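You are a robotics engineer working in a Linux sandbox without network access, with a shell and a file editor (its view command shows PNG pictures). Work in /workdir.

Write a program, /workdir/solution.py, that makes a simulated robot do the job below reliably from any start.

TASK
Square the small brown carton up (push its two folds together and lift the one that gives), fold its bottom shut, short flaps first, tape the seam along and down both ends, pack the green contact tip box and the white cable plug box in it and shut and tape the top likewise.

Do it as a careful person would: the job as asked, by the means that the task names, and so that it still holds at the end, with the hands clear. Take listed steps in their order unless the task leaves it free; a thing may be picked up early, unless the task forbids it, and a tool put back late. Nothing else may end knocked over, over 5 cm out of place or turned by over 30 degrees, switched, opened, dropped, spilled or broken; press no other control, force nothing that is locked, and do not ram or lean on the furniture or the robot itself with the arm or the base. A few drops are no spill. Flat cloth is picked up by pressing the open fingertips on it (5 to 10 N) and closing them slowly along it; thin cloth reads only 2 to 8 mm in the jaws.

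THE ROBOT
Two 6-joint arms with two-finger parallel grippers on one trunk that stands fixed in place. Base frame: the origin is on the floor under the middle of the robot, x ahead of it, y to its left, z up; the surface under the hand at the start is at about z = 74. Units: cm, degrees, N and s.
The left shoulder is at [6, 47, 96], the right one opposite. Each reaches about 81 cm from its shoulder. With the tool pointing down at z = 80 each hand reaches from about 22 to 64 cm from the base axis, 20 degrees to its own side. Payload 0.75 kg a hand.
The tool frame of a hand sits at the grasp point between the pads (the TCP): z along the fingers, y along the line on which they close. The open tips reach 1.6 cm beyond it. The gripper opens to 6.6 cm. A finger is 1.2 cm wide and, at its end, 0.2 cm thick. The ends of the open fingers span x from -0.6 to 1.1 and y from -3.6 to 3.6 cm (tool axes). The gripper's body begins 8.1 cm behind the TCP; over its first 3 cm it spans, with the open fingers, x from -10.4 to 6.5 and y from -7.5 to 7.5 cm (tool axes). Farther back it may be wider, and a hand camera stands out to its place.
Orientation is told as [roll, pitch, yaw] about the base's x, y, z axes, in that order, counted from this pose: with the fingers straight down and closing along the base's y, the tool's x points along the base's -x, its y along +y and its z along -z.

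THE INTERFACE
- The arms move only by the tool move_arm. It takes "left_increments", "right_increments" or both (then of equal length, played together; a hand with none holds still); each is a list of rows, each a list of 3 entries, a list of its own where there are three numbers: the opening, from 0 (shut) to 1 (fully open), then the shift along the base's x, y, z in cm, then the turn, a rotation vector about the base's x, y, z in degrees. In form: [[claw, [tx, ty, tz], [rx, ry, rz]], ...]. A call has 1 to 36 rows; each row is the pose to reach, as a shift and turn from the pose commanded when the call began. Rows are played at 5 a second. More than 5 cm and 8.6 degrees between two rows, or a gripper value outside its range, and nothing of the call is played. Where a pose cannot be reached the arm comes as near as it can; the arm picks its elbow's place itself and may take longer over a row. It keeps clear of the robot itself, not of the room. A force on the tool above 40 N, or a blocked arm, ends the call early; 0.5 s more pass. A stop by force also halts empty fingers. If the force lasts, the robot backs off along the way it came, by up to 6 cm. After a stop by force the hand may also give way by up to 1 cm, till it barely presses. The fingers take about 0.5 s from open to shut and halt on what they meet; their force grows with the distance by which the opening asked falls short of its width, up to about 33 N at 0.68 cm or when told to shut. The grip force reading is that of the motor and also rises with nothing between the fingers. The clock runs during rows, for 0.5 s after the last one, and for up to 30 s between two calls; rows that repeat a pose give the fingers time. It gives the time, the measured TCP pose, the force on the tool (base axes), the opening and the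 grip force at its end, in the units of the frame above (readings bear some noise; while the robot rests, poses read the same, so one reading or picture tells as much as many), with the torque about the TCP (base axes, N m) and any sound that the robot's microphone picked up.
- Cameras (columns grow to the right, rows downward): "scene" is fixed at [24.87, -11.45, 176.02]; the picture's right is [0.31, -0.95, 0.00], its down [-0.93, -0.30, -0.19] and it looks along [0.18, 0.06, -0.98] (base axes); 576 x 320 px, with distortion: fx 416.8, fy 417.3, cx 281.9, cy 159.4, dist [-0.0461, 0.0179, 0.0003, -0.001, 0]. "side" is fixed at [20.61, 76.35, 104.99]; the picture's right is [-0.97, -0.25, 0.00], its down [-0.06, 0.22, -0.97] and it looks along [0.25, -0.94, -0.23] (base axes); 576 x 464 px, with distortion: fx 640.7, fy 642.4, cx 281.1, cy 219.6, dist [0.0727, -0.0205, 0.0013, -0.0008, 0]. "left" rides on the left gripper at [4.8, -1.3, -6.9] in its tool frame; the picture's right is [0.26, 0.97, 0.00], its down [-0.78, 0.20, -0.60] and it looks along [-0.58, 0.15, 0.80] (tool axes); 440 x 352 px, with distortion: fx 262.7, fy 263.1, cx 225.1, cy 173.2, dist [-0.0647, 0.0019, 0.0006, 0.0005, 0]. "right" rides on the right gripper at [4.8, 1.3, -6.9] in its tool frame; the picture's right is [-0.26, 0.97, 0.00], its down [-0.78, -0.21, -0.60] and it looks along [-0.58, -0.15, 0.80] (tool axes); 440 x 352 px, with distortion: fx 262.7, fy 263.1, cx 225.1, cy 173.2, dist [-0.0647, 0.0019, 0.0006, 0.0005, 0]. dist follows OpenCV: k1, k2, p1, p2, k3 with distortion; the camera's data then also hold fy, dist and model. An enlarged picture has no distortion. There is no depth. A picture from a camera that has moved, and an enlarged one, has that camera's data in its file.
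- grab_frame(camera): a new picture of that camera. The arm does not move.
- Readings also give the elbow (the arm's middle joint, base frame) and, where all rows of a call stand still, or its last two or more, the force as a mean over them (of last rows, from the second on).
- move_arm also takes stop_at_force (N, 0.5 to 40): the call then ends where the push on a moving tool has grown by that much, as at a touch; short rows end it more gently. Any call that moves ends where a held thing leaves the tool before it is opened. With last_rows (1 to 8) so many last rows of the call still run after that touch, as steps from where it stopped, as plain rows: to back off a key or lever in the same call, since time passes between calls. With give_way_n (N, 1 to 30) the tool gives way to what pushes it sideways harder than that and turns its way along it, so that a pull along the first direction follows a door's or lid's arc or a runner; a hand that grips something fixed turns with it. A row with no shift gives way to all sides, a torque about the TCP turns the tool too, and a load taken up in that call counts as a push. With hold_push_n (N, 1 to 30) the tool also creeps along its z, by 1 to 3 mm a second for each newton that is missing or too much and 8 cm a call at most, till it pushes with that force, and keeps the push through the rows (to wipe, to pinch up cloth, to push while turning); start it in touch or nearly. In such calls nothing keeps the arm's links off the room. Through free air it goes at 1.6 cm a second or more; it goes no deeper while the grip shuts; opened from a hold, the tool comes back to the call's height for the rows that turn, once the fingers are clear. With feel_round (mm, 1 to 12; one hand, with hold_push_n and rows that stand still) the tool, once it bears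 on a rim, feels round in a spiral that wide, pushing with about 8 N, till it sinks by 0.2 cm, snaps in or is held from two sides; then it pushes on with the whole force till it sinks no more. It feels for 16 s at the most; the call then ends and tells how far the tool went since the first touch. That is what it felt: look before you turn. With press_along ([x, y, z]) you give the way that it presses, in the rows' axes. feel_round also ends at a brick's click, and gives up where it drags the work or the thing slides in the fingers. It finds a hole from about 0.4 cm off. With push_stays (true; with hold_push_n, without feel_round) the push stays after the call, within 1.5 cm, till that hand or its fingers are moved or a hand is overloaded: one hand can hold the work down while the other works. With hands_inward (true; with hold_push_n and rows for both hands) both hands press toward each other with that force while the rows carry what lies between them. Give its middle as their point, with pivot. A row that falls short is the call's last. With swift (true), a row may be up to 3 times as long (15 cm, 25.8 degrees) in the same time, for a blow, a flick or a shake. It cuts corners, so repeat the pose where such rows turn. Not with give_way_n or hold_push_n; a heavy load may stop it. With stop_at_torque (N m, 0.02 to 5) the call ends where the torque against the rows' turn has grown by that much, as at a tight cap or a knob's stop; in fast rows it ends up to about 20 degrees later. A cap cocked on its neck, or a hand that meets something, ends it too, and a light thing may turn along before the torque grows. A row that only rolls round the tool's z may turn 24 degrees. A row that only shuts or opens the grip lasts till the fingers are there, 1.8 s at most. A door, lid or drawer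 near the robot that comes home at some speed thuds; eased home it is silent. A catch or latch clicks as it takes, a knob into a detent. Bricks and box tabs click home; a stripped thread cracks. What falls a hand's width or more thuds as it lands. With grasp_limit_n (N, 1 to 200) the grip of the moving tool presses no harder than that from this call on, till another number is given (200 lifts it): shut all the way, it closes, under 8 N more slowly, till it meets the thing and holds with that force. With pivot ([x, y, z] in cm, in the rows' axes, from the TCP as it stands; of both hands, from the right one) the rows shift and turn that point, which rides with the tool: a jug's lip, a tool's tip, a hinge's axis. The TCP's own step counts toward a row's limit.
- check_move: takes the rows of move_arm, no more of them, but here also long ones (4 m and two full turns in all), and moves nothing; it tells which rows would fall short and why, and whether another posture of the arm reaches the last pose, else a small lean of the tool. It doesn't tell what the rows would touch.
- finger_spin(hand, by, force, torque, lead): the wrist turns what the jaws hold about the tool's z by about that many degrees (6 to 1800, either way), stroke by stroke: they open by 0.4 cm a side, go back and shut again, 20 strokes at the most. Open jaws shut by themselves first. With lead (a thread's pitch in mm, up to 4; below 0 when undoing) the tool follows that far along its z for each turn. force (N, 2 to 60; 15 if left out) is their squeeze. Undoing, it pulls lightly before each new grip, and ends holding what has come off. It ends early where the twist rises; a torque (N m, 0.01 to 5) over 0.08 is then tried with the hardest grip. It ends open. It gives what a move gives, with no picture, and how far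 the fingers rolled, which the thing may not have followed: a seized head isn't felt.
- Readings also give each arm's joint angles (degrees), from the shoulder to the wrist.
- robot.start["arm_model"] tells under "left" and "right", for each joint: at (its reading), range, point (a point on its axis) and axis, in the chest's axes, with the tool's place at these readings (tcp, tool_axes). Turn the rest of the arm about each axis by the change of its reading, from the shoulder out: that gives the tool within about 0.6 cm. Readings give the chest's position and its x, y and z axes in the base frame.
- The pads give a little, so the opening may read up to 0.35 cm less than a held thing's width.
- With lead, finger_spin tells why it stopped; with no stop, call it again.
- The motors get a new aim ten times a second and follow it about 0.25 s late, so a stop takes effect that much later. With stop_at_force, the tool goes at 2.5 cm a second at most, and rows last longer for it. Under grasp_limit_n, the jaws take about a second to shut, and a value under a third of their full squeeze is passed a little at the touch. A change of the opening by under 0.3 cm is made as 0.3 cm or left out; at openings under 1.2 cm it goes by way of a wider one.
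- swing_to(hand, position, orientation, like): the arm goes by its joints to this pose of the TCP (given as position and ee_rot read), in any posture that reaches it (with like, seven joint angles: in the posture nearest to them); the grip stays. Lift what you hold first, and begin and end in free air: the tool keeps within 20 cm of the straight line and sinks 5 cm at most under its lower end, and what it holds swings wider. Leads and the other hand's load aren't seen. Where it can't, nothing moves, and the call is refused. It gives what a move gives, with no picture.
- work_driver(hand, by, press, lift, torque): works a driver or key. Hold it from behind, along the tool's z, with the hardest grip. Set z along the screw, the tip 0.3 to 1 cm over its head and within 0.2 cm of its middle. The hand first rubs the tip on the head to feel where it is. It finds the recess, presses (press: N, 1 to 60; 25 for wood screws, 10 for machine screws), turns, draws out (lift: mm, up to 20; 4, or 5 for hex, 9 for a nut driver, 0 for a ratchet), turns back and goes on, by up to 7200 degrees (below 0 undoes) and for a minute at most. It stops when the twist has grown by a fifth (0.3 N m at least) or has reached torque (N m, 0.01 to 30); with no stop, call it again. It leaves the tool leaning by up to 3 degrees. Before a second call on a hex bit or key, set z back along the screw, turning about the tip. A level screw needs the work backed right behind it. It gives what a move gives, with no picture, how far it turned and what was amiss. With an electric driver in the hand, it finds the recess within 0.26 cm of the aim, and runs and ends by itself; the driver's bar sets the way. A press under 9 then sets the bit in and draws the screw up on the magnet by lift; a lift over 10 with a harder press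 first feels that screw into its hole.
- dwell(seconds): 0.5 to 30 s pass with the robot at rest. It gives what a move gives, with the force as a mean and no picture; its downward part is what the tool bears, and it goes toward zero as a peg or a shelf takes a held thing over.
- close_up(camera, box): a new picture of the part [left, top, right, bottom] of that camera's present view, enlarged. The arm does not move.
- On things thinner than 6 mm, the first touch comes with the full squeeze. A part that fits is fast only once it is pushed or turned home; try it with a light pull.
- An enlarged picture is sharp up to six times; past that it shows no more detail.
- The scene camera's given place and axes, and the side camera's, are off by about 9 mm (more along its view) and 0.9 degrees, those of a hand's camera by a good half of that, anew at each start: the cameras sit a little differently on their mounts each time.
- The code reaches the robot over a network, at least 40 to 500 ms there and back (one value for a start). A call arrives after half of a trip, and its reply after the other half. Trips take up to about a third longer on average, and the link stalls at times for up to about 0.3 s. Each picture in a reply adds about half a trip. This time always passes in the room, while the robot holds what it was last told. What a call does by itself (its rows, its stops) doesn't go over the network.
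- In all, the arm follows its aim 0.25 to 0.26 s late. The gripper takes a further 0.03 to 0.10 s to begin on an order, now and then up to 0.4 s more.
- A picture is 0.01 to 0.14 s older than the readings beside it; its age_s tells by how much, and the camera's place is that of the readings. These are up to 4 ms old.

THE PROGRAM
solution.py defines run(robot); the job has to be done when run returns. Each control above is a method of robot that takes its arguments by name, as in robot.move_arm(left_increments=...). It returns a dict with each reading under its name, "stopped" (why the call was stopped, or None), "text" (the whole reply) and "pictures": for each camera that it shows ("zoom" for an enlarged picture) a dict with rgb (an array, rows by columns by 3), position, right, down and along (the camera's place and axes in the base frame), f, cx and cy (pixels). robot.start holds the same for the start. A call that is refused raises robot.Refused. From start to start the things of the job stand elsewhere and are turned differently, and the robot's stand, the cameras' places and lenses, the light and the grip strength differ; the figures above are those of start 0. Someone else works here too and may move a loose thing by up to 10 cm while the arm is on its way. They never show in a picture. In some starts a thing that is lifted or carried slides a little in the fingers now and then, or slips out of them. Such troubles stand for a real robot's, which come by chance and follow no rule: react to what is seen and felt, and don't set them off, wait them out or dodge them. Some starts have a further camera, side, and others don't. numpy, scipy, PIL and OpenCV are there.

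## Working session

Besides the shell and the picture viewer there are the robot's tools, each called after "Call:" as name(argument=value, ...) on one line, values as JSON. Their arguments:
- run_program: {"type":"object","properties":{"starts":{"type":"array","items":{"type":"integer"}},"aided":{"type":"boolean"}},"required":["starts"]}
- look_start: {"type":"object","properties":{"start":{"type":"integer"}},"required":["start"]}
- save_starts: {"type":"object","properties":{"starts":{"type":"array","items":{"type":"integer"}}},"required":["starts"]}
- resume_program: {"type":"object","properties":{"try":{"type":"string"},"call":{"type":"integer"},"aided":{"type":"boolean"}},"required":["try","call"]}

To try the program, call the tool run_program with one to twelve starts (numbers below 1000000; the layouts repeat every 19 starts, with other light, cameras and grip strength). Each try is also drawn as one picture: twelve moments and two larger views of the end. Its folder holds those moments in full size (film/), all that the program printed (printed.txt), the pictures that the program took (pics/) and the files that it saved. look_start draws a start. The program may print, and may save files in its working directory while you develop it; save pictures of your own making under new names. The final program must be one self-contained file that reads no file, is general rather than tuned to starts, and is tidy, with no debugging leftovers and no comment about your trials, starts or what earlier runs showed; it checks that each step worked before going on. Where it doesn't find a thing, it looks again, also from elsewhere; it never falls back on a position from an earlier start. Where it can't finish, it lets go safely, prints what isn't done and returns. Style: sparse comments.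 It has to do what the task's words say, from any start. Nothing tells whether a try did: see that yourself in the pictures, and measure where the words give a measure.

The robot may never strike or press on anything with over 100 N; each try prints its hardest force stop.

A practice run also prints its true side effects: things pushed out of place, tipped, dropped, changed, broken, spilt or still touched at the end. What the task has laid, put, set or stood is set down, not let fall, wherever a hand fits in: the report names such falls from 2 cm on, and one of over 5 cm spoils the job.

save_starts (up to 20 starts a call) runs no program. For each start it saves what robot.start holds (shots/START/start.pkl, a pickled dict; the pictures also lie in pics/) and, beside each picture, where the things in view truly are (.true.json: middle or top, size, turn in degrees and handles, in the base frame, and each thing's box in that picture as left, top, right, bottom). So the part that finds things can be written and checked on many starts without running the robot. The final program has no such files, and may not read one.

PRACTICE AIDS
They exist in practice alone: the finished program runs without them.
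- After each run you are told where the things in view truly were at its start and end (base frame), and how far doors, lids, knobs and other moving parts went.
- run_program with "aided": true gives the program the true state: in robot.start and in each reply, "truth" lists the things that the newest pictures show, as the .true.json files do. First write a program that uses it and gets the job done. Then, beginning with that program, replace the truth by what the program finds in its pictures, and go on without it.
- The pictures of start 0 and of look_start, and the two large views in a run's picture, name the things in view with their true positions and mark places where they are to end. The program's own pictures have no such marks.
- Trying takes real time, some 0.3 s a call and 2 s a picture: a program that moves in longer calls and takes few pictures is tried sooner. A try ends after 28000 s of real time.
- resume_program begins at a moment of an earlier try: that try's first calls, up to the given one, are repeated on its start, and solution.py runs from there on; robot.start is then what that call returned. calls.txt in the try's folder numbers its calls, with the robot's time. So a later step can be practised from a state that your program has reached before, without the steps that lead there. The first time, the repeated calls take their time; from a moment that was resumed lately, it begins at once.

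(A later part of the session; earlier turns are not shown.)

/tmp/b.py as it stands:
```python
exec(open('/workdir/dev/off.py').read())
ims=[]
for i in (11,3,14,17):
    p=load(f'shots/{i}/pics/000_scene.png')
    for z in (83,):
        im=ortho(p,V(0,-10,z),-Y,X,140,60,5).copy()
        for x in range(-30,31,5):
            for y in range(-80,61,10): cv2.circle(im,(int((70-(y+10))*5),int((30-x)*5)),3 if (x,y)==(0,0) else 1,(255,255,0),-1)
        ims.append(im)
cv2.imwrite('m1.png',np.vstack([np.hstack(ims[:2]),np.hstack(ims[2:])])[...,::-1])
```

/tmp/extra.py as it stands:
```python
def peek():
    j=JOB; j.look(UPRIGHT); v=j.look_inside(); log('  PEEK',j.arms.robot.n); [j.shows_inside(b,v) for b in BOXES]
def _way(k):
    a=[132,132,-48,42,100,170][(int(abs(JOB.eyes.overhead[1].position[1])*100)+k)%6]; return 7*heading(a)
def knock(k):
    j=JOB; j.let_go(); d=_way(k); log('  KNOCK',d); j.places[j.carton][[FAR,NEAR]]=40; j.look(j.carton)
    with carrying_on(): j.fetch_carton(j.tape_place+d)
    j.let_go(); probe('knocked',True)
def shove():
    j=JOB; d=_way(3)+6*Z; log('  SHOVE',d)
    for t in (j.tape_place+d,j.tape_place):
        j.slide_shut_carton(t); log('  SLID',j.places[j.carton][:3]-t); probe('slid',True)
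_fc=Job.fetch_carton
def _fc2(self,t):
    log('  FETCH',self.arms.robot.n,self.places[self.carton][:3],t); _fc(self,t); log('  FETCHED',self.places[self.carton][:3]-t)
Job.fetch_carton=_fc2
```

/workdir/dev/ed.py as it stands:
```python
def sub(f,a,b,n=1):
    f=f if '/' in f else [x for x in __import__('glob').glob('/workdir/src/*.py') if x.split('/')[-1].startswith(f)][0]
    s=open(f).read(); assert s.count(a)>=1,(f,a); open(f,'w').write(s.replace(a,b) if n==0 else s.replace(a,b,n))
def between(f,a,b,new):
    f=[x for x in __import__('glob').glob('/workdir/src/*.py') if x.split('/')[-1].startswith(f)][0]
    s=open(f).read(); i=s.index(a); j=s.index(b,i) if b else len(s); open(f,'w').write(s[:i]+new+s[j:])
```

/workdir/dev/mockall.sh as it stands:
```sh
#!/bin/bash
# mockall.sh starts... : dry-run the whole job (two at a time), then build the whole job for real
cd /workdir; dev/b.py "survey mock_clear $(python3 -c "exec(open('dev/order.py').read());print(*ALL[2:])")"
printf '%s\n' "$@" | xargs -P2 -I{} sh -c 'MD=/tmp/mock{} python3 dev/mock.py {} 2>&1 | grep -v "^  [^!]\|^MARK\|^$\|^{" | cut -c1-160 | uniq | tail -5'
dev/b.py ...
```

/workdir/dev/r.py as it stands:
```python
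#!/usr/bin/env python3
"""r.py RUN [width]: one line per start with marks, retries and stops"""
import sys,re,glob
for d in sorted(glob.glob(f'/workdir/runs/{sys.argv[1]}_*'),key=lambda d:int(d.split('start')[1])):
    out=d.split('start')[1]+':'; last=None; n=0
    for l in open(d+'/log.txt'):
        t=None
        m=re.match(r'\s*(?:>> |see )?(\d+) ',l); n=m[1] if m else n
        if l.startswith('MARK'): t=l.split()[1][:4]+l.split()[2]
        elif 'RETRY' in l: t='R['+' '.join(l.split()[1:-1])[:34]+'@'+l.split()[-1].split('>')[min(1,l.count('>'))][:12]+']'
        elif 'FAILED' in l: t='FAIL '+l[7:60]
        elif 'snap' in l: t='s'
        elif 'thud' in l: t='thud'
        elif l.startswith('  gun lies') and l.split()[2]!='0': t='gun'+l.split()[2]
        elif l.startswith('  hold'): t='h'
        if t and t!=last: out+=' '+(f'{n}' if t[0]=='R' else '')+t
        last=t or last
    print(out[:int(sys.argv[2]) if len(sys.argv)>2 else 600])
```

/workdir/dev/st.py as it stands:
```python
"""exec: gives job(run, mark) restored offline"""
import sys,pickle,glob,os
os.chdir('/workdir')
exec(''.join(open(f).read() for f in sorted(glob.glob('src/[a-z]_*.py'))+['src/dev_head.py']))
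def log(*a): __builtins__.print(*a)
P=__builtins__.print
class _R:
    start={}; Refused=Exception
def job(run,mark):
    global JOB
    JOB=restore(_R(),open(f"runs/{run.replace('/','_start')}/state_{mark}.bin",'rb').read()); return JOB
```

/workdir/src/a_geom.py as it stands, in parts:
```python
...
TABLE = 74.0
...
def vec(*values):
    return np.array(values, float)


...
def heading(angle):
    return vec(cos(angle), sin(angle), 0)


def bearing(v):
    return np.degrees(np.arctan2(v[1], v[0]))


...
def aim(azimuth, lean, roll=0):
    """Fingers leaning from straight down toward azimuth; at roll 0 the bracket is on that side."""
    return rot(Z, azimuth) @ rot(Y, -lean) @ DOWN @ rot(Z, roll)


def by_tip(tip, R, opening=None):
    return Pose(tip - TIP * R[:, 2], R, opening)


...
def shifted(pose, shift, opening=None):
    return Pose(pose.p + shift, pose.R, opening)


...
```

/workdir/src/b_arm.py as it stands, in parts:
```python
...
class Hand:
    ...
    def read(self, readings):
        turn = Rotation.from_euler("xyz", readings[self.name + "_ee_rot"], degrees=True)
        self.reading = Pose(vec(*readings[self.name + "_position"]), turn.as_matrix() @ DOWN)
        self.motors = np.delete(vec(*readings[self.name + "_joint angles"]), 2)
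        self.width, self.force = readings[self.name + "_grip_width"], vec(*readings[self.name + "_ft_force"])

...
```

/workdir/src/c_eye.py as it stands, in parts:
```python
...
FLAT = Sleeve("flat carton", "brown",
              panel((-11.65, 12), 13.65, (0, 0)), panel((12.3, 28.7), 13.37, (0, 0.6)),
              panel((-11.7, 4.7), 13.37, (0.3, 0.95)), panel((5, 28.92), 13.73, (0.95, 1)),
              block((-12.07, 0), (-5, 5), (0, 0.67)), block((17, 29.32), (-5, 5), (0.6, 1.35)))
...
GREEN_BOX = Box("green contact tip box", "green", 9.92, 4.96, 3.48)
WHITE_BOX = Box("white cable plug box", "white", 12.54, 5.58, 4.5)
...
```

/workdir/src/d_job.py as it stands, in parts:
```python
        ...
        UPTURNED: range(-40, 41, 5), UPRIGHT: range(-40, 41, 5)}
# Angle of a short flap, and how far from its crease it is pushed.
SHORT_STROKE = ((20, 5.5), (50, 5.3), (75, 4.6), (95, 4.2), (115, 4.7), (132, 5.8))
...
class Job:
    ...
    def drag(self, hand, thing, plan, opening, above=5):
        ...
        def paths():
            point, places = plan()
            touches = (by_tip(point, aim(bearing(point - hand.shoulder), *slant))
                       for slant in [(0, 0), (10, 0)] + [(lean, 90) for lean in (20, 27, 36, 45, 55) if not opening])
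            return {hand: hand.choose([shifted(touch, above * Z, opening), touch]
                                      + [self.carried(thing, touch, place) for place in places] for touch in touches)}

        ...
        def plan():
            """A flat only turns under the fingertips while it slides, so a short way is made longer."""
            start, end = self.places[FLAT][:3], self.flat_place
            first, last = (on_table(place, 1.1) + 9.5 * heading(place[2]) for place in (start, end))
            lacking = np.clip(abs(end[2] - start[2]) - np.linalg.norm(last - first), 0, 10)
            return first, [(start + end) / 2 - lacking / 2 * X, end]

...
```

```bash
cd /workdir; cat > /tmp/t1.py <<'E'
exec(open('/workdir/dev/st.py').read())
j=job('108/424805','survey')
h=j.left
P(h.shoulder, WHITE_BOX.size, GREEN_BOX.size, j.places[WHITE_BOX], j.places[GREEN_BOX], j.places[FLAT], j.edge)
box=WHITE_BOX
for D in (72,74,76,78):
    top=h.shoulder*vec(1,1,0)+D*heading(-33)+(TABLE+box.size[2])*Z
    shift=6*heading(bearing(h.shoulder-top))
    out=[]
    for lean in (36,45,50,55,60,65,70):
        best=[]
        for daz in (0,15,-15):
            for roll in (90,-90):
                t=by_tip(top,aim(bearing(top-h.shoulder)+daz,lean,roll))
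                best.append(int(h.plan([shifted(t,5*Z),t,shifted(t,shift)])[0]))
        out.append((lean,best))
    P(D,out)
E
python3 /tmp/t1.py; grep -n "plug\|tip box" runs/108_start424805/*.txt | head; ls runs/108_start424805 | head -30
```

```text
[ 6.03 47.01 96.01] [12.54  5.58  4.5 ] [9.92 4.96 3.48] [ 63.39   6.24 -91.6 ] [ 48.89  15.74 -73.15] [ 54.28 -16.89 -90.99   2.  ] 36.666666666666714
72 [(36, [2, 2, 0, 0, 0, 0]), (45, [4, 4, 7, 7, 7, 7]), (50, [-8, -8, 9, 9, 9, 9]), (55, [-95, -94, 9, 9, 9, 9]), (60, [-8, -8, 9, 9, 9, 9]), (65, [4, 4, 9, 9, 9, 9]), (70, [9, 9, 7, 7, 7, 7])]
74 [(36, [-9, -9, -13, -13, -13, -13]), (45, [2, 2, 0, 0, 0, 0]), (50, [-3, -3, 3, 3, 3, 3]), (55, [-95, -6, 4, 4, 4, 4]), (60, [-8, -8, 5, 5, 5, 5]), (65, [-5, -5, 4, 4, 4, 4]), (70, [5, 5, 3, 3, 3, 3])]
76 [(36, [-25, -25, -29, -29, -29, -29]), (45, [-3, -3, -9, -9, -9, -9]), (50, [-1, -1, -6, -6, -6, -6]), (55, [-7, -94, -2, -2, -2, -2]), (60, [-4, -94, 0, 0, 0, 0]), (65, [-8, -8, 0, 0, 0, 0]), (70, [1, 1, 0, 0, 0, 0])]
78 [(36, [-41, -41, -45, -45, -45, -45]), (45, [-19, -19, -25, -25, -25, -25]), (50, [-10, -10, -15, -15, -15, -15]), (55, [-1, -1, -7, -7, -7, -7]), (60, [-94, -5, -1, -1, -1, -1]), (65, [-94, -4, -8, -8, -8, -8]), (70, [-5, -5, -7, -7, -7, -7])]
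cal.pkl
calls.txt
film
film.png
loc_44.pkl
loc_62.pkl
log.txt
pics
printed.txt
solution.py
state_survey.bin
```

```bash
cd /workdir; cat > /tmp/e1.py <<'E'
exec(open('dev/ed.py').read())
sub('d_','''            touches = (by_tip(point, aim(bearing(point - hand.shoulder), *slant))
                       for slant in [(0, 0), (10, 0)] + [(lean, 90) for lean in (20, 27, 36, 45, 55) if not opening])
''','''            touches = (by_tip(point, aim(bearing(point - hand.shoulder) + aside, lean, roll))
                       for aside, lean, roll in DRAG_SLANTS if not (roll and opening))
''')
sub('d_','''# Angle of a short flap, and how far''','''# Fingers that drag a thing: azimuth from the arm's own, lean, roll. Leaning far, the tips only take hold sideways.
DRAG_SLANTS = ((0, 0, 0), (0, 10, 0), *((0, lean, 90) for lean in (20, 27, 36, 45)), (15, 55, 90))
# Angle of a short flap, and how far''')
E
python3 /tmp/e1.py; cat src/e_*.py
```

```text
    def tip_over(self):
        """Pinch the upper bottom flap and with it turn the carton bottom up, onto the work place."""
        hand = self.right

        def path(turn, slant):
            yaw, poses = self.places[FLAT][2], []
            start, end = on_table(self.places[FLAT], 8.85), on_table(self.work_place, 18)
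            for done in np.linspace(0, 1, 13):
                tilt, over = min(135 * done, 90), max(done - 0.25, 0) / 0.75
                M = rot(Z, yaw + 90 + (self.work_place[2] - yaw + turn) * over) @ rot(Y, tilt)
                middle = start + (end - start) * vec(over, over, min(tilt / 30, 1))
                poses.append(Pose(middle + M @ vec(-12.2, 0, 8.7), M @ aim(slant, 90, -90)))
            before = Pose(backed(poses[0], 5.4 / cos(slant)).p + 1.5 * Z, aim(yaw + 90 + slant, 72, -90), OPEN)
            return [before, *poses, shifted(poses[-1], -4.6 * Z)]

        self.rest(self.left)
        *carry, down = self.pinch(hand, lambda: (path(turn, slant) for turn in (-180, 0) for slant in (25, 15, 35, 45)))
        hand.take(FLAT, 1.1, 10 * Z)
        self.places[UPTURNED], self.floor = vec(*self.work_place, *UNFOLDED), 104
        self.arms.move({hand: carry})
        probe(f"carried {hand.width}", True)
        self.arms.move({hand: [down] * 2}, 0.8)
        hand.free()
        self.unpinch(hand, 4)

    def between_walls(self, view, carton, height):
        """Mask of a standing carton's inside at a height above the table."""
        place = self.places[carton]
        return view.fill([block((-11, 11), (-7.5, 7.5), (height,)) @ rot(Z, place[2]).T + on_table(place)])

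    def stands_open(self, carton):
        """Whether the carton is found standing so, with the shade of its inside to be seen from overhead."""
        if carton in self.places and self.carton is not carton:
            with suppress(Trouble):
                self.rest(self.left, self.right)
                self.look(carton)
                view = self.eyes.view_round(carton.at(self.places[carton]))
                if np.median(view.colours.light[self.between_walls(view, carton, carton.size[2] + FLAP)]) < 170:
                    self.carton = carton
        return self.carton is carton

    def stand_up(self):
        if not self.stands_open(UPTURNED):
            self.square_up()
            self.tip_over()
        if not self.stands_open(UPTURNED):
            raise Trouble("the carton does not stand bottom up")

    # ------------------------------------------------------------ folding the flaps

    def on_rim(self, along, across, up):
        """A point told from the middle of the carton's opening: to the right, away and up."""
        place = self.places[self.carton]
        return on_table(place, self.carton.size[2] + up) + rot(Z, place[2]) @ vec(along + across * sin(place[3]), across, 0)

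    def toward(self, azimuth, lean, roll=0):
        return aim(self.places[self.carton][2] + azimuth, lean, roll)

    def pinch(self, hand, plan):
        """Take a flap between the fingers; plan() gives paths from before it. Returns the rest of the one chosen."""
        before, grip, *rest = self.approach(self.carton, lambda: {hand: hand.choose(plan())})[hand]
        self.arms.move({hand: [before, grip]}, 1.5)
        self.arms.settle(hand)
        if np.linalg.norm(hand.at.p - grip.p) > 1.5 or not 0.1 < self.arms.grip(hand, 0) < 0.6:
            raise Trouble("the fingers missed the flap")
        probe(f"pinched {hand.width}", True)
        hand.busy = True
        return rest

    def unpinch(self, hand, opening):
        self.arms.grip(hand, opening)
        self.arms.move({hand: backed(hand.goal, 6.5)})
        hand.free()

    def is_at(self, target, ease=1):
        return (np.abs(self.places[self.carton][:3] - target) < ease * vec(1.2, 1.5, 3)).all()

    def bring(self, hand, target):
        """Slide the carton to a place by the flap that the hand holds."""
        for _ in range(3):
            self.look(self.carton)
            if self.is_at(target):
                return
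            self.arms.move({hand: [self.carried(self.carton, hand.goal, target)] * 2}, 1.2, 3)
            self.places[self.carton][:3] = target

    def twist_short_flap(self):
        """Paths that grip the left short flap from above and twist it inward."""
        yaw, skew = self.places[self.carton][2:4]
        for lean in (25, 35, 15):
            turns = [rot(Z, yaw - skew * (1 - angle / 60)) @ rot(Y, angle) for angle in (0, 25, 40, 55)]
            poses = [Pose(self.on_rim(-12.15, 0, 0) + turn @ vec(0, 1.5, 6.8), turn @ aim(90, lean)) for turn in turns]
            yield [backed(poses[0], 6.5, OPEN)] + poses

    def brace(self):
        """An open sleeve shears at any push, unless a short flap leans in between the long ones."""
        twists = self.pinch(self.right, self.twist_short_flap)
        self.arms.move({self.right: twists + twists[-1:]}, turn=4)
        probe("twisted", True)
        self.folded, self.places[self.carton][LEFT] = BRACED, 24
        self.arms.move({self.right: twists[::-1]}, turn=4)
        self.unpinch(self.right, 3)
        probe("braced", True)

    def at_short_flap(self, hand, angle, radius, across, swing, off=0.0):
        """Shut fingertips on the short flap at the hand's own end; leaning so, the gripper passes the long flaps' ends."""
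        R = self.toward(90 + 90 * hand.side - swing, 48)
        along, up = 12.15 - radius * sin(angle) + (0.2 + off) * cos(angle), radius * cos(angle) + (0.2 + off) * sin(angle)
        corner = vec(np.interp(angle, (30, 50), (-0.6, 1.1)), 0, TIP)
        return Pose(self.on_rim(hand.side * along, across, up) - R @ corner, R, 0)

    def short_stroke(self, hand, first, last):
        def path(swing):
            stroke = [self.at_short_flap(hand, angle, radius, np.interp(angle, (40, 90), (first, last)), swing)
                      for angle, radius in SHORT_STROKE]
            before = self.at_short_flap(hand, 0, 5.5, first, swing, 2.5)
            return [shifted(before, 6 * Z), before, *stroke, stroke[-1], backed(stroke[-1], 9), shifted(before, 6 * Z)]

        return hand.choose(map(path, (12, 20, 5)))

    def crease_short_flap(self, hand, path):
        """Bend it as far in as it goes; it springs back to a little above level."""
        self.arms.move({hand: path[1]})
        self.arms.settle(hand, within=0.4)
        self.arms.move({hand: path[2:-2]}, 1.2)
        probe(F(), True)
        reached = hand.at.p[2] < hand.goal.p[2] + 2.5
        self.arms.move({hand: path[-2:]})
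        probe(F(), True)
        if not reached:
            raise Trouble("a short flap does not fold")
        self.places[self.carton][LEFT if hand is self.left else RIGHT] = 62

    def crease_left_flap(self):
        left, right = self.left, self.right
        paths = self.approach(self.carton, lambda: {
            left: self.short_stroke(left, -2.5, -2.5),
            right: right.choose([self.at_short_flap(right, 0, up, -2.5, swing, off) for up, off in ((11, 4), (1, 2.5), (1, 0))]
                                for swing in (12, 20, 30))})
        self.arms.move({right: paths[right][1:]}, 1.5)
        self.crease_short_flap(left, paths[left])
        self.folded = LEFT_IN
        self.arms.move({right: paths[right][1::-1]})
        self.find(self.carton)

    def about_crease(self, side, pose, angle):
        """A pose turned inward about the crease of the far (1) or near (-1) long flap."""
        crease, turn = self.on_rim(0, 8.65 * side, 0), rot(heading(self.places[self.carton][2]), side * angle)
        return Pose(crease + turn @ (pose.p - crease), turn @ pose.R)

    def pinch_long_flap(self, side, angle, target):
        """The left hand takes a long flap at about this angle, in a way that lets it twist it and slide the carton."""
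        def paths():
            for lean in (75, 85):
                grip = Pose(self.on_rim(-9.5, 8.65 * side, 6), self.toward(0, lean))
                twists = [self.about_crease(side, grip, bent) for bent in (angle, 40, 75, 40)]
                moved = [self.carried(self.carton, pose, target) for pose in twists]
                yield [backed(twists[0], 6.5, OPEN), *([twists[0], *moved] if side > 0 or angle else [*twists, *moved[:1:-1]])]

        self.pinch(self.left, paths)

    def twist(self, side, grip, *angles):
        self.arms.move({self.left: [shifted(self.about_crease(side, grip, angle), -Z) for angle in angles]}, turn=4)
        probe("twisted", True)

    def over_short_flaps(self, along, up):
        """Tilted so, the open right hand has a fingertip on the left short flap and a finger's back on the right one."""
        R = rot(heading(self.places[self.carton][2] + 90), 31) @ self.toward(90, 20)
        return Pose(self.on_rim(along, 1.2, up) - R @ vec(0.25, 3.5 * np.sign(R[2, 1]), TIP), R, OPEN)

    def onto_long_flap(self, side):
        """The right fingertips come down on a long flap so squarely that they also hold the carton in place."""
        across = heading(self.places[self.carton][2] + 90)
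        return self.right.choose([by_tip(self.on_rim(6, 3.5 * side, up), rot(across, tilt) @ self.toward(90, lean), 0)
                                  for up in (11, 5, 0.3)] for tilt, lean in ((15, 0), (15, 8), (25, 8), (35, 8)))

    def check_level(self, hand):
        if abs(hand.at.p[2] - hand.goal.p[2]) > 1.5:
            raise Trouble("a long flap does not lie level under the fingers")

    def take_over(self, side, grip, path):
        """The right hand takes a long flap from the left one, so flat that pressing it does not shove the carton."""
        right = self.right
        self.twist(side, grip, 55, 72, 72)
        self.folded = max(self.folded, FAR_IN)
        self.places[self.carton][[FAR if side > 0 else NEAR, LEFT, RIGHT]] = 90
        self.arms.move({right: path[:2]})
        for up in (3, 2.2, 1.6):
            self.arms.press({right: shifted(path[2], up * Z)}, {right: (-3 * Z, TIP * Z)}, 1.0)
            probe("taken" + F(), True)
            if right.at.p[2] > right.goal.p[2] + 0.1:
                break
        right.busy = True
        self.unpinch(self.left, 1.8)
        self.arms.bear_down(right, path[2], 19)
        probe("pressed" + F(), True)
        self.check_level(right)

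    def trap_short_flaps(self, grip, onward):
        """The far flap only passes over the short ones while both are held level."""
        right = self.right
        path = self.short_stroke(right, 6, 3.5)
        self.arms.travel({right: path}, self.floor)
        self.crease_short_flap(right, path)
        clear, *down = (self.over_short_flaps(*step) for step in ((-6.2, 13), (-6.2, 5), (-5.8, 2), (-5.5, -1.2)))
        self.arms.travel({right: [clear, *down, clear, *onward]}, self.floor)
        self.arms.move({right: down[0]})
        self.arms.move({right: down[1:]}, 1.2)
        probe("both" + F(), True)
        self.twist(1, grip, 25, 45, 45)
        self.arms.move({right: [down[1], clear, onward[0]]}, 1.8)

    def crease_long_flaps(self):
        """Bend the far flap in, then the near one while the right hand holds the carton down by the far one."""
        left, right = self.left, self.right
        bent = 40 * (self.folded == FAR_IN)
        self.pinch_long_flap(1, bent, self.work_place)
        self.bring(left, self.work_place)
        grip, onto = self.about_crease(1, left.goal, -bent), self.onto_long_flap(1)
        if self.folded == FAR_IN:
            self.arms.travel({right: onto}, self.floor)
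        else:
            self.trap_short_flaps(grip, onto)
        self.take_over(1, grip, onto)

        self.pinch_long_flap(-1, 0, self.tape_place)
        grip = left.goal
        self.folded, self.places[self.carton][[FAR, NEAR]] = NEAR_IN, 40
        self.twist(-1, grip, 25, 40, 60, 75, 75, 60)
        self.arms.move({right: [shifted(onto[2], 1.6 * Z), *onto[1::-1]], left: self.about_crease(-1, grip, 40)}, 1.5)
        right.free()
        self.rest(right)

    def fold_long_flaps(self):
        """The right hand takes the near flap over; the left folds the far one and ends up holding both."""
        left, right = self.left, self.right
        onto = self.onto_long_flap(-1)
        self.arms.travel({right: onto}, self.floor)
        self.take_over(-1, self.about_crease(-1, left.goal, -40), onto)
        path = self.approach(self.carton, lambda: {left: left.choose(
            [by_corner(self.on_rim(-3, across - OPEN / 2, up), self.toward(0, lean), OPEN) for across, up in LONG_STROKE]
            for lean in (45, 35, 52))})[left]
        self.arms.move({left: path[1:]}, 1.0, push={left: (-2 * Z, TIP * Z)})
        self.arms.bear_down(left, path[-1], 16)
        probe("down" + F(), True)
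        left.busy = True
        self.arms.move({right: onto[1::-1]})
        right.free()
        probe("shut" + F(), True)
        self.places[self.carton][FAR] = 90
        self.check_level(left)

    def fetch_carton(self, target):
        """Slide the open carton to a place by its near flap, with the hand that reaches it best."""
        bent = 40 * (self.folded >= NEAR_IN)

        def paths(hand):
            for lean in (60, 45, 30) if bent else (30, 20, 45, 10, 60):
                upright = Pose(self.on_rim(9.5 * hand.side, -8.65, 6), self.toward(90 + 90 * hand.side, lean))
                grip = self.about_crease(-1, upright, bent)
                yield [backed(grip, 6.5, OPEN), grip, self.carried(self.carton, grip, target)]

        best = max((self.left, self.right), key=lambda hand: max(hand.plan(path)[0] for path in paths(hand)))
        self.pinch(best, lambda: paths(best))
        self.bring(best, target)
        self.unpinch(best, 3)
        self.rest(best)

    def fold_flaps(self):
        """Fold all four flaps, going on from where they have been got to. The left hand stays on them."""
        self.places[self.carton][[FAR, NEAR]] = 40 * (self.folded >= vec(FAR_IN, NEAR_IN))
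        self.look(self.carton)
        if self.folded == SLACK:
            self.brace()
        if self.folded == BRACED:
            self.crease_left_flap()
        if self.folded < NEAR_IN:
            self.crease_long_flaps()
        else:
            self.pinch_long_flap(-1, 40, self.tape_place)
        self.bring(self.left, self.tape_place)
        self.fold_long_flaps()

    def shut_flaps(self):
        try:
            self.fold_flaps()
        except OutOfReach:
            self.let_go()
            if self.carton is UPRIGHT and self.folded < LEFT_IN:
                self.fetch_carton(self.pack_place)
            else:
                self.fetch_carton(self.work_place if self.folded < NEAR_IN else self.tape_place)
            self.fold_flaps()
```

```bash
cd /workdir; time dev/mockall.sh 0 1 3; cat dev/order.py
```

```text
== 0 rows 4452
== 1 rows 4398
== 3 rows 4355
ALL="survey clear_boxes square_up stand_up shut_flaps tape turn_upright pack shut_flaps tape".split()
NAMES=ALL[:-2]+['shut_flapsT','tapeT']
real	0m32.314s
user	0m54.057s
sys	0m0.494s
```

```bash
cd /workdir; dev/b.py '..shut_flaps knock(0) tape turn_upright pack shut_flaps knock(1) tape'; tail -3 solution.py
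```

```text
    log('  FETCH',self.arms.robot.n,self.places[self.carton][:3],t); _fc(self,t); log('  FETCHED',self.places[self.carton][:3]-t)
Job.fetch_carton=_fc2
PLANS = [(['survey', 'clear_boxes', 'square_up', 'stand_up', 'shut_flaps', 'knock(0)', 'tape', 'turn_upright', 'pack', 'shut_flaps', 'knock(1)', 'tape'], None)]
```

Call:
run_program(starts=[424805,200138,315125,333679,611997,780225], aided=true)

```text
start 424805: the program ran to its end; ended at 1643 s after 889 calls; force stops 0; side effects: none; picture: runs/109_start424805/film.png
truly, at the start (base frame, cm): green contact tip box middle [48.6, 15.7, 75.7], turned 107.0 degrees; small brown carton inside top [49.5, -16.7, 82.8], turned -91.0 degrees; white cable plug box middle [63.1, 6.2, 76.2], turned -92.0 degrees; small brown carton back bottom flap middle [44.2, -33.6, 75.2], turned to 0.0 degrees (shut 90.0, open 0.0); small brown carton right bottom flap middle [44.5, -37.1, 74.5], turned to -0.0 degrees (shut 90.0, open 0.0); small brown carton back wall middle [53.6, -33.8, 75.2], turned to 178.0 degrees (shut 90.0, open 0.0); small brown carton right wall middle [53.5, -37.3, 74.5], turned to 2.0 degrees (shut 90.0, open 0.0); small brown carton front bottom flap middle [44.5, -16.6, 74.2], turned to 0.0 degrees (shut 90.0, open 0.0); small brown carton left bottom flap middle [45.0, -13.1, 74.9], turned to 0.0 degrees (shut 90.0, open 0.0); small brown carton back top flap middle [63.0, -34.0, 75.2], turned to 0.0 degrees (shut 90.0, open 0.0); small brown carton right top flap middle [62.5, -37.5, 74.5], turned to -0.0 degrees (shut 90.0, open 0.0); small brown carton left wall middle [54.0, -13.3, 74.9], turned to 2.0 degrees (shut 90.0, open 0.0); small brown carton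 front top flap middle [63.3, -17.0, 74.2], turned to 0.0 degrees (shut 90.0, open 0.0); small brown carton left top flap middle [63.0, -13.5, 74.9], turned to 0.0 degrees (shut 90.0, open 0.0); red tape gun middle [54.8, -59.8, 76.9], turned -13.0 degrees; folded orange t-shirt middle [61.0, 41.6, 76.9], turned -89.0 degrees
truly, at the end (base frame, cm): small brown carton middle [41.2, -18.6, 79.2], turned 133.0 degrees; green contact tip box middle [50.0, -9.6, 76.5], turned 136.0 degrees; small brown carton inside top [47.6, -12.7, 74.8], turned 133.0 degrees; white cable plug box middle [45.1, -15.8, 77.0], turned -48.0 degrees
truly, parts that move: small brown carton back bottom flap turns from 90 (shut) to 0 (open) degrees: 0 at the start, -2.6 to 90.3 on the way, 90 at the end; small brown carton right bottom flap turns from 90 (shut) to 0 (open) degrees: -0 at the start, -0 to 117.9 on the way, 89.7 at the end; small brown carton back wall turns from 90 (shut) to 0 (open) degrees: 178 at the start, 45 to 178 on the way, 91 at the end; small brown carton right wall turns from 90 (shut) to 0 (open) degrees: 2 at the start, 2 to 135 on the way, 89 at the end; small brown carton front bottom flap turns from 90 (shut) to 0 (open) degrees: 0 at the start, -0.7 to 90.3 on the way, 90 at the end; small brown carton left bottom flap turns from 90 (shut) to 0 (open) degrees: 0 at the start, 0 to 119.6 on the way, 89.7 at the end; small brown carton back top flap turns from 90 (shut) to 0 (open) degrees: 0 at the start, -2 to 90.3 on the way, 90.3 at the end; small brown carton right top flap turns from 90 (shut) to 0 (open) degrees: -0 at the start, -0 to 118.6 on the way, 90 at the end

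start 200138: the program ran to its end; ended at 1373 s after 831 calls; force stops 0; side effects: none; picture: runs/109_start200138/film.png
truly, at the start (base frame, cm): small brown carton middle [36.2, -7.4, 74.2], turned -84.0 degrees; green contact tip box middle [37.4, 21.5, 75.7], turned 102.0 degrees; small brown carton inside top [31.7, -7.8, 82.8], turned -84.0 degrees; white cable plug box middle [49.2, 14.2, 76.2], turned -141.0 degrees; small brown carton left wall middle [35.8, -3.9, 74.9], turned to 2.0 degrees (shut 90.0, open 0.0); small brown carton left bottom flap middle [26.9, -4.8, 74.9], turned to 0.0 degrees (shut 90.0, open 0.0); small brown carton front bottom flap middle [26.8, -8.3, 74.2], turned to 0.0 degrees (shut 90.0, open 0.0); small brown carton back wall middle [37.9, -24.3, 75.2], turned to 178.0 degrees (shut 90.0, open 0.0); small brown carton left top flap middle [44.8, -3.0, 74.9], turned to 0.0 degrees (shut 90.0, open 0.0); small brown carton front top flap middle [45.5, -6.5, 74.2], turned to 0.0 degrees (shut 90.0, open 0.0); small brown carton back bottom flap middle [28.5, -25.2, 75.2], turned to 0.0 degrees (shut 90.0, open 0.0); small brown carton back top flap middle [47.2, -23.4, 75.2], turned to 0.0 degrees (shut 90.0, open 0.0); carton leaflet middle [71.0, -21.0, 87.3], turned -90.0 degrees
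truly, at the end (base frame, cm): small brown carton middle [33.3, -21.3, 79.2], turned 132.0 degrees; green contact tip box middle [42.7, -12.5, 76.5], turned 134.0 degrees; small brown carton inside top [39.8, -15.5, 74.8], turned 132.0 degrees; white cable plug box middle [37.3, -18.2, 77.0], turned 132.0 degrees; folded orange t-shirt middle [46.0, 46.6, 76.9], turned -89.0 degrees; red tape gun middle [44.9, -55.0, 76.9], turned 1.0 degrees; folded orange t-shirt middle [46.6, 45.8, 74.9], turned -91.0 degrees
truly, parts that move: small brown carton left wall turns from 90 (shut) to 0 (open) degrees: 2 at the start, 2 to 135 on the way, 88.5 at the end; small brown carton left bottom flap turns from 90 (shut) to 0 (open) degrees: 0 at the start, 0 to 119.2 on the way, 89.7 at the end; small brown carton front bottom flap turns from 90 (shut) to 0 (open) degrees: 0 at the start, 0 to 90.3 on the way, 90 at the end; small brown carton back wall turns from 90 (shut) to 0 (open) degrees: 178 at the start, 45 to 178 on the way, 91.5 at the end; small brown carton left top flap turns from 90 (shut) to 0 (open) degrees: 0 at the start, 0 to 119.1 on the way, 90 at the end; small brown carton front top flap turns from 90 (shut) to 0 (open) degrees: 0 at the start, -3.7 to 90.3 on the way, 90.2 at the end; small brown carton back bottom flap turns from 90 (shut) to 0 (open) degrees: 0 at the start, -2.6 to 90.3 on the way, 90 at the end; small brown carton back top flap turns from 90 (shut) to 0 (open) degrees: 0 at the start, -1.1 to 90.3 on the way, 90.3 at the end

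start 315125: the program ran to its end; ended at 1543 s after 947 calls; force stops 0; side effects: none; picture: runs/109_start315125/film.png
truly, at the start (base frame, cm): small brown carton middle [49.6, -15.4, 74.2], turned -103.0 degrees; green contact tip box middle [36.6, 8.1, 75.7], turned 41.0 degrees; small brown carton inside top [45.3, -14.4, 82.8], turned -103.0 degrees; white cable plug box middle [55.5, 4.6, 76.2], turned -23.0 degrees; small brown carton back bottom flap middle [36.7, -29.9, 75.2], turned to 0.0 degrees (shut 90.0, open 0.0); small brown carton right bottom flap middle [36.3, -33.4, 74.5], turned to -0.0 degrees (shut 90.0, open 0.0); small brown carton back wall middle [45.8, -32.0, 75.2], turned to 178.0 degrees (shut 90.0, open 0.0); small brown carton front bottom flap middle [40.5, -13.3, 74.2], turned to 0.0 degrees (shut 90.0, open 0.0); small brown carton back top flap middle [55.0, -34.1, 75.2], turned to 0.0 degrees (shut 90.0, open 0.0); small brown carton left bottom flap middle [41.6, -10.0, 74.9], turned to 0.0 degrees (shut 90.0, open 0.0); small brown carton left wall middle [50.4, -12.0, 74.9], turned to 2.0 degrees (shut 90.0, open 0.0); small brown carton front top flap middle [58.8, -17.5, 74.2], turned to 0.0 degrees (shut 90.0, open 0.0); small brown carton left top flap middle [59.2, -14.0, 74.9], turned to 0.0 degrees (shut 90.0, open 0.0); red tape gun middle [48.6, -59.0, 76.9], turned -14.0 degrees; folded orange t-shirt middle [51.0, 41.6, 76.9], turned -89.0 degrees; folded orange t-shirt middle [51.6, 40.8, 74.9], turned -91.0 degrees
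truly, at the end (base frame, cm): small brown carton middle [33.4, -21.8, 79.2], turned 133.0 degrees; green contact tip box middle [43.0, -13.2, 76.5], turned -47.0 degrees; small brown carton inside top [39.7, -15.9, 74.8], turned 133.0 degrees; white cable plug box middle [37.3, -18.9, 77.0], turned -49.0 degrees; red tape gun middle [50.7, -59.5, 76.9], turned -15.0 degrees; folded orange t-shirt middle [51.0, 41.6, 76.9], turned -89.0 degrees
truly, parts that move: small brown carton back bottom flap turns from 90 (shut) to 0 (open) degrees: 0 at the start, -2.6 to 90.3 on the way, 90 at the end; small brown carton right bottom flap turns from 90 (shut) to 0 (open) degrees: -0 at the start, -0.6 to 114.6 on the way, 89.7 at the end; small brown carton back wall turns from 90 (shut) to 0 (open) degrees: 178 at the start, 45 to 178 on the way, 91.1 at the end; small brown carton front bottom flap turns from 90 (shut) to 0 (open) degrees: 0 at the start, 0 to 90.3 on the way, 90 at the end; small brown carton back top flap turns from 90 (shut) to 0 (open) degrees: 0 at the start, -1.5 to 90.3 on the way, 90.3 at the end; small brown carton left bottom flap turns from 90 (shut) to 0 (open) degrees: 0 at the start, 0 to 118.7 on the way, 89.7 at the end; small brown carton left wall turns from 90 (shut) to 0 (open) degrees: 2 at the start, 2 to 135 on the way, 88.9 at the end; small brown carton front top flap turns from 90 (shut) to 0 (open) degrees: 0 at the start, -2 to 90.3 on the way, 90 at the end

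start 333679: the program ran to its end; ended at 1775 s after 845 calls; force stops 0; side effects: none; picture: runs/109_start333679/film.png
truly, at the start (base frame, cm): green contact tip box middle [46.7, 13.8, 75.7], turned 57.0 degrees; small brown carton inside top [44.1, -10.1, 82.8], turned -72.0 degrees; white cable plug box middle [58.4, 14.1, 76.2], turned 93.0 degrees; small brown carton back bottom flap middle [44.5, -27.8, 75.2], turned to 0.0 degrees (shut 90.0, open 0.0); small brown carton front bottom flap middle [39.4, -11.6, 74.2], turned to 0.0 degrees (shut 90.0, open 0.0); small brown carton left bottom flap middle [38.7, -8.2, 74.9], turned to 0.0 degrees (shut 90.0, open 0.0); small brown carton right bottom flap middle [46.0, -31.0, 74.5], turned to -0.0 degrees (shut 90.0, open 0.0); small brown carton back wall middle [53.5, -25.0, 75.2], turned to 178.0 degrees (shut 90.0, open 0.0); small brown carton left wall middle [47.3, -5.4, 74.9], turned to 2.0 degrees (shut 90.0, open 0.0); small brown carton right wall middle [54.6, -28.3, 74.5], turned to 2.0 degrees (shut 90.0, open 0.0); small brown carton back top flap middle [62.4, -22.1, 75.2], turned to 0.0 degrees (shut 90.0, open 0.0); small brown carton front top flap middle [57.3, -5.9, 74.2], turned to 0.0 degrees (shut 90.0, open 0.0); small brown carton left top flap middle [55.8, -2.7, 74.9], turned to 0.0 degrees (shut 90.0, open 0.0); small brown carton right top flap middle [63.1, -25.6, 74.5], turned to -0.0 degrees (shut 90.0, open 0.0)
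truly, at the end (base frame, cm): small brown carton middle [40.8, -19.4, 79.2], turned 131.0 degrees; green contact tip box middle [50.7, -10.9, 76.5], turned 132.0 degrees; small brown carton inside top [47.3, -13.7, 74.8], turned 131.0 degrees; white cable plug box middle [44.8, -16.4, 77.0], turned 133.0 degrees
truly, parts that move: small brown carton back bottom flap turns from 90 (shut) to 0 (open) degrees: 0 at the start, -2.7 to 90.3 on the way, 90 at the end; small brown carton front bottom flap turns from 90 (shut) to 0 (open) degrees: 0 at the start, -1.3 to 90.3 on the way, 90 at the end; small brown carton left bottom flap turns from 90 (shut) to 0 (open) degrees: 0 at the start, 0 to 119.3 on the way, 89.7 at the end; small brown carton right bottom flap turns from 90 (shut) to 0 (open) degrees: -0 at the start, -0.6 to 118.2 on the way, 89.7 at the end; small brown carton back wall turns from 90 (shut) to 0 (open) degrees: 178 at the start, 45 to 178 on the way, 91.3 at the end; small brown carton left wall turns from 90 (shut) to 0 (open) degrees: 2 at the start, 2 to 135 on the way, 88.7 at the end; small brown carton right wall turns from 90 (shut) to 0 (open) degrees: 2 at the start, 2 to 135 on the way, 88.7 at the end; small brown carton back top flap turns from 90 (shut) to 0 (open) degrees: 0 at the start, -1.3 to 90.3 on the way, 90.3 at the end

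start 611997: the program ran to its end; ended at 1379 s after 855 calls; force stops 0; side effects: none; picture: runs/109_start611997/film.png
truly, at the start (base frame, cm): small brown carton middle [42.6, -12.7, 74.2], turned -75.0 degrees; green contact tip box middle [42.8, 25.3, 75.7], turned 3.0 degrees; small brown carton inside top [38.3, -13.9, 82.8], turned -75.0 degrees; white cable plug box middle [55.4, 13.8, 76.2], turned 111.0 degrees; small brown carton left bottom flap middle [33.0, -11.6, 74.9], turned to 0.0 degrees (shut 90.0, open 0.0); small brown carton front bottom flap middle [33.5, -15.1, 74.2], turned to 0.0 degrees (shut 90.0, open 0.0); small brown carton left wall middle [41.7, -9.3, 74.9], turned to 2.0 degrees (shut 90.0, open 0.0); small brown carton left top flap middle [50.4, -7.0, 74.9], turned to 0.0 degrees (shut 90.0, open 0.0); small brown carton back bottom flap middle [37.9, -31.6, 75.2], turned to 0.0 degrees (shut 90.0, open 0.0); small brown carton front top flap middle [51.7, -10.3, 74.2], turned to 0.0 degrees (shut 90.0, open 0.0); small brown carton back wall middle [47.0, -29.1, 75.2], turned to 178.0 degrees (shut 90.0, open 0.0); small brown carton right bottom flap middle [39.2, -34.9, 74.5], turned to -0.0 degrees (shut 90.0, open 0.0); small brown carton right wall middle [47.9, -32.6, 74.5], turned to 2.0 degrees (shut 90.0, open 0.0); small brown carton back top flap middle [56.0, -26.7, 75.2], turned to 0.0 degrees (shut 90.0, open 0.0); small brown carton right top flap middle [56.6, -30.2, 74.5], turned to -0.0 degrees (shut 90.0, open 0.0)
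truly, at the end (base frame, cm): small brown carton middle [33.2, -21.6, 79.2], turned 133.0 degrees; green contact tip box middle [42.3, -12.6, 76.5], turned -47.0 degrees; small brown carton inside top [39.6, -15.7, 74.8], turned 133.0 degrees; white cable plug box middle [37.4, -18.5, 77.0], turned 133.0 degrees; folded orange t-shirt middle [51.0, 51.6, 76.9], turned -89.0 degrees; folded orange t-shirt middle [51.6, 50.8, 74.9], turned -91.0 degrees
truly, parts that move: small brown carton left bottom flap turns from 90 (shut) to 0 (open) degrees: 0 at the start, 0 to 118.1 on the way, 89.7 at the end; small brown carton front bottom flap turns from 90 (shut) to 0 (open) degrees: 0 at the start, -0.3 to 90.3 on the way, 90 at the end; small brown carton left wall turns from 90 (shut) to 0 (open) degrees: 2 at the start, 2 to 135 on the way, 89 at the end; small brown carton left top flap turns from 90 (shut) to 0 (open) degrees: 0 at the start, 0 to 118.8 on the way, 90 at the end; small brown carton back bottom flap turns from 90 (shut) to 0 (open) degrees: 0 at the start, -2.6 to 90.3 on the way, 90 at the end; small brown carton front top flap turns from 90 (shut) to 0 (open) degrees: 0 at the start, -1.3 to 90.3 on the way, 90.1 at the end; small brown carton back wall turns from 90 (shut) to 0 (open) degrees: 178 at the start, 45 to 178 on the way, 91 at the end; small brown carton right bottom flap turns from 90 (shut) to 0 (open) degrees: -0 at the start, -0.2 to 114.1 on the way, 89.7 at the end

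start 780225: the program ran to its end; ended at 1681 s after 842 calls; force stops 0; side effects: none; picture: runs/109_start780225/film.png
truly, at the start (base frame, cm): green contact tip box middle [40.5, 10.5, 75.7], turned 66.0 degrees; small brown carton inside top [43.4, -14.3, 82.8], turned -79.0 degrees; white cable plug box middle [58.4, 18.2, 76.2], turned 133.0 degrees; small brown carton left bottom flap middle [38.2, -11.7, 74.9], turned to 0.0 degrees (shut 90.0, open 0.0); small brown carton front bottom flap middle [38.6, -15.3, 74.2], turned to 0.0 degrees (shut 90.0, open 0.0); small brown carton back bottom flap middle [41.9, -31.9, 75.2], turned to 0.0 degrees (shut 90.0, open 0.0); folded orange t-shirt middle [56.0, 46.6, 76.9], turned -89.0 degrees; small brown carton left wall middle [47.1, -9.9, 74.9], turned to 2.0 degrees (shut 90.0, open 0.0); folded orange t-shirt middle [56.6, 45.8, 74.9], turned -91.0 degrees; small brown carton right bottom flap middle [43.0, -35.3, 74.5], turned to -0.0 degrees (shut 90.0, open 0.0); small brown carton back wall middle [51.1, -30.0, 75.2], turned to 178.0 degrees (shut 90.0, open 0.0); small brown carton right wall middle [51.8, -33.5, 74.5], turned to 2.0 degrees (shut 90.0, open 0.0); small brown carton left top flap middle [55.9, -8.2, 74.9], turned to 0.0 degrees (shut 90.0, open 0.0); small brown carton front top flap middle [57.0, -11.5, 74.2], turned to 0.0 degrees (shut 90.0, open 0.0); small brown carton back top flap middle [60.3, -28.2, 75.2], turned to 0.0 degrees (shut 90.0, open 0.0)
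truly, at the end (base frame, cm): small brown carton middle [36.3, -20.0, 79.2], turned 132.0 degrees; green contact tip box middle [44.9, -11.4, 76.5], turned 133.0 degrees; small brown carton inside top [42.8, -14.3, 74.8], turned 132.0 degrees; white cable plug box middle [40.6, -17.7, 77.0], turned 131.0 degrees
truly, parts that move: small brown carton left bottom flap turns from 90 (shut) to 0 (open) degrees: 0 at the start, 0 to 118.1 on the way, 89.7 at the end; small brown carton front bottom flap turns from 90 (shut) to 0 (open) degrees: 0 at the start, 0 to 90.3 on the way, 90 at the end; small brown carton back bottom flap turns from 90 (shut) to 0 (open) degrees: 0 at the start, -2.7 to 90.3 on the way, 90 at the end; small brown carton left wall turns from 90 (shut) to 0 (open) degrees: 2 at the start, 2 to 135 on the way, 88 at the end; small brown carton right bottom flap turns from 90 (shut) to 0 (open) degrees: -0 at the start, -1.1 to 118.4 on the way, 89.7 at the end; small brown carton back wall turns from 90 (shut) to 0 (open) degrees: 178 at the start, 45 to 178 on the way, 92 at the end; small brown carton right wall turns from 90 (shut) to 0 (open) degrees: 2 at the start, 2 to 135 on the way, 88 at the end; small brown carton left top flap turns from 90 (shut) to 0 (open) degrees: 0 at the start, 0 to 119.2 on the way, 90 at the end
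```

```bash
cd /workdir; dev/r.py 109 | cut -c1-200 | head -80; for d in runs/109_*; do echo $d; grep -h "KNOCK\|FETCH\|RETRY" $d/log.txt | cut -c1-220; done
```

```text
200138: surv49 clea64 squa146 stan168 shut279 knoc305 h s tape450 turn497 pack555 shut651 knoc684 h s tape831
315125: surv47 clea74 squa151 stan173 shut284 knoc309 h s tape457 turn506 pack563 shut663 knoc694 h s h s tape947
333679: surv47 clea75 squa165 stan187 shut299 knoc324 h s tape469 turn518 pack574 shut674 knoc697 h s tape845
424805: surv47 clea95 squa176 stan198 shut314 knoc336 h s tape499 turn549 pack605 shut702 knoc731 h s 854R[a thing slipped out of the fingers@put_gun_back] tape889
611997: surv48 clea76 squa168 stan190 shut301 knoc328 h s tape479 turn528 pack585 shut683 knoc716 h s tape855
780225: surv48 clea63 squa155 stan177 shut294 knoc317 h s tape466 turn515 pack572 shut670 knoc700 h s tape842
runs/109_start200138
  KNOCK [-6.89  1.22  0.  ]
  FETCH 286 [ 38.06 -14.91 -48.23] [ 32.11 -14.78 -48.  ]
  FETCHED [0. 0. 0.]
  KNOCK [-4.68  5.2   0.  ]
  FETCH 659 [ 39.41 -15.25 -46.97] [ 34.32 -10.8  -48.  ]
  FETCHED [0.11 0.4  1.05]
runs/109_start315125
  KNOCK [-1.22  6.89  0.  ]
  FETCH 291 [ 38.24 -15.56 -48.5 ] [ 37.78  -9.11 -48.  ]
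  FETCHED [-0.13 -0.09 -1.19]
  KNOCK [-6.89  1.22  0.  ]
  FETCH 671 [ 38.85 -16.02 -49.3 ] [ 32.11 -14.78 -48.  ]
  FETCHED [0.66 0.39 0.03]
runs/109_start333679
  KNOCK [-4.68  5.2   0.  ]
  FETCH 304 [ 47.16 -12.65 -46.83] [ 42.65  -7.88 -48.  ]
  FETCHED [ 0.13  0.29 -1.18]
  KNOCK [ 4.68 -5.2   0.  ]
  FETCH 679 [ 47.3  -13.52 -48.63] [ 52.02 -18.29 -48.  ]
  FETCHED [-0.07 -0.11 -0.54]
runs/109_start424805
  KNOCK [-1.22  6.89  0.  ]
  FETCH 318 [ 47.89 -11.98 -47.47] [ 46.45  -6.07 -48.  ]
  FETCHED [-0.17 -0.02 -1.04]
  KNOCK [-6.89  1.22  0.  ]
  FETCH 707 [ 47.98 -12.78 -48.53] [ 40.77 -11.75 -48.  ]
  FETCHED [ 0.45  0.39 -0.39]
  RETRY a thing slipped out of the fingers return_gun>put_gun_back>_travel2>travel>move>_play2>play
runs/109_start611997
  KNOCK [-6.89  1.22  0.  ]
  FETCH 308 [ 38.56 -15.55 -48.44] [ 32.11 -14.78 -48.  ]
  FETCHED [ 0.85  0.25 -0.58]
  KNOCK [-4.68  5.2   0.  ]
  FETCH 691 [ 39.1  -16.29 -49.08] [ 34.32 -10.8  -48.  ]
  FETCHED [ 0.14  0.08 -0.2 ]
runs/109_start780225
  KNOCK [-4.68  5.2   0.  ]
  FETCH 299 [ 41.23 -14.08 -48.97] [ 37.32  -9.75 -48.  ]
  FETCHED [ 0.36 -0.29 -1.77]
  KNOCK [-4.68  5.2   0.  ]
  FETCH 675 [ 42.89 -14.34 -48.46] [ 37.32  -9.75 -48.  ]
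  FETCHED [0.55 0.32 0.02]
```

```bash
cd /workdir; cat dev/ends.py | head -40; dev/ends.py 109
```

```text
#!/usr/bin/env python3
"""ends.py RUN [first] [n]: last hand pictures (top tape ends) + last overhead of each start"""
import sys,glob,os
from PIL import Image,ImageDraw
os.chdir('/workdir')
ds=sorted(glob.glob(f'runs/{sys.argv[1]}_start*'))
if len(sys.argv)>2: ds=[d for d in ds if d.split('start')[1] in sys.argv[2:]]
def num(f): return int(os.path.basename(f).split('_')[0])
W=Image.new('RGB',(300*6,240*((len(ds)+1)//2))); D=ImageDraw.Draw(W)
for k,d in enumerate(ds):
    P={c:sorted(glob.glob(f'{d}/pics/*_{c}.png'),key=num) for c in('left','right','zoom')}
    l=P['left'][-1]; r=min((f for f in P['right'] if num(f)>num(l)),key=num,default=P['right'][-1]); z=[f for f in P['zoom'] if num(f)<num(l)][-1]
    for i,f in enumerate((l,z,r)):
        im=Image.open(f).convert('RGB'); w,h=im.size
        im=im.crop((70,20,370,260)) if i!=1 else im.crop((w//2-h*5//8,0,w//2+h*5//8,h)).resize((300,240))
        xy=(300*(3*(k%2)+i),240*(k//2)); W.paste(im,xy); D.text((xy[0]+3,xy[1]+3),d.split('start')[1]+' '+os.path.basename(f),fill=(255,255,0))
W.save('m1.png')
```

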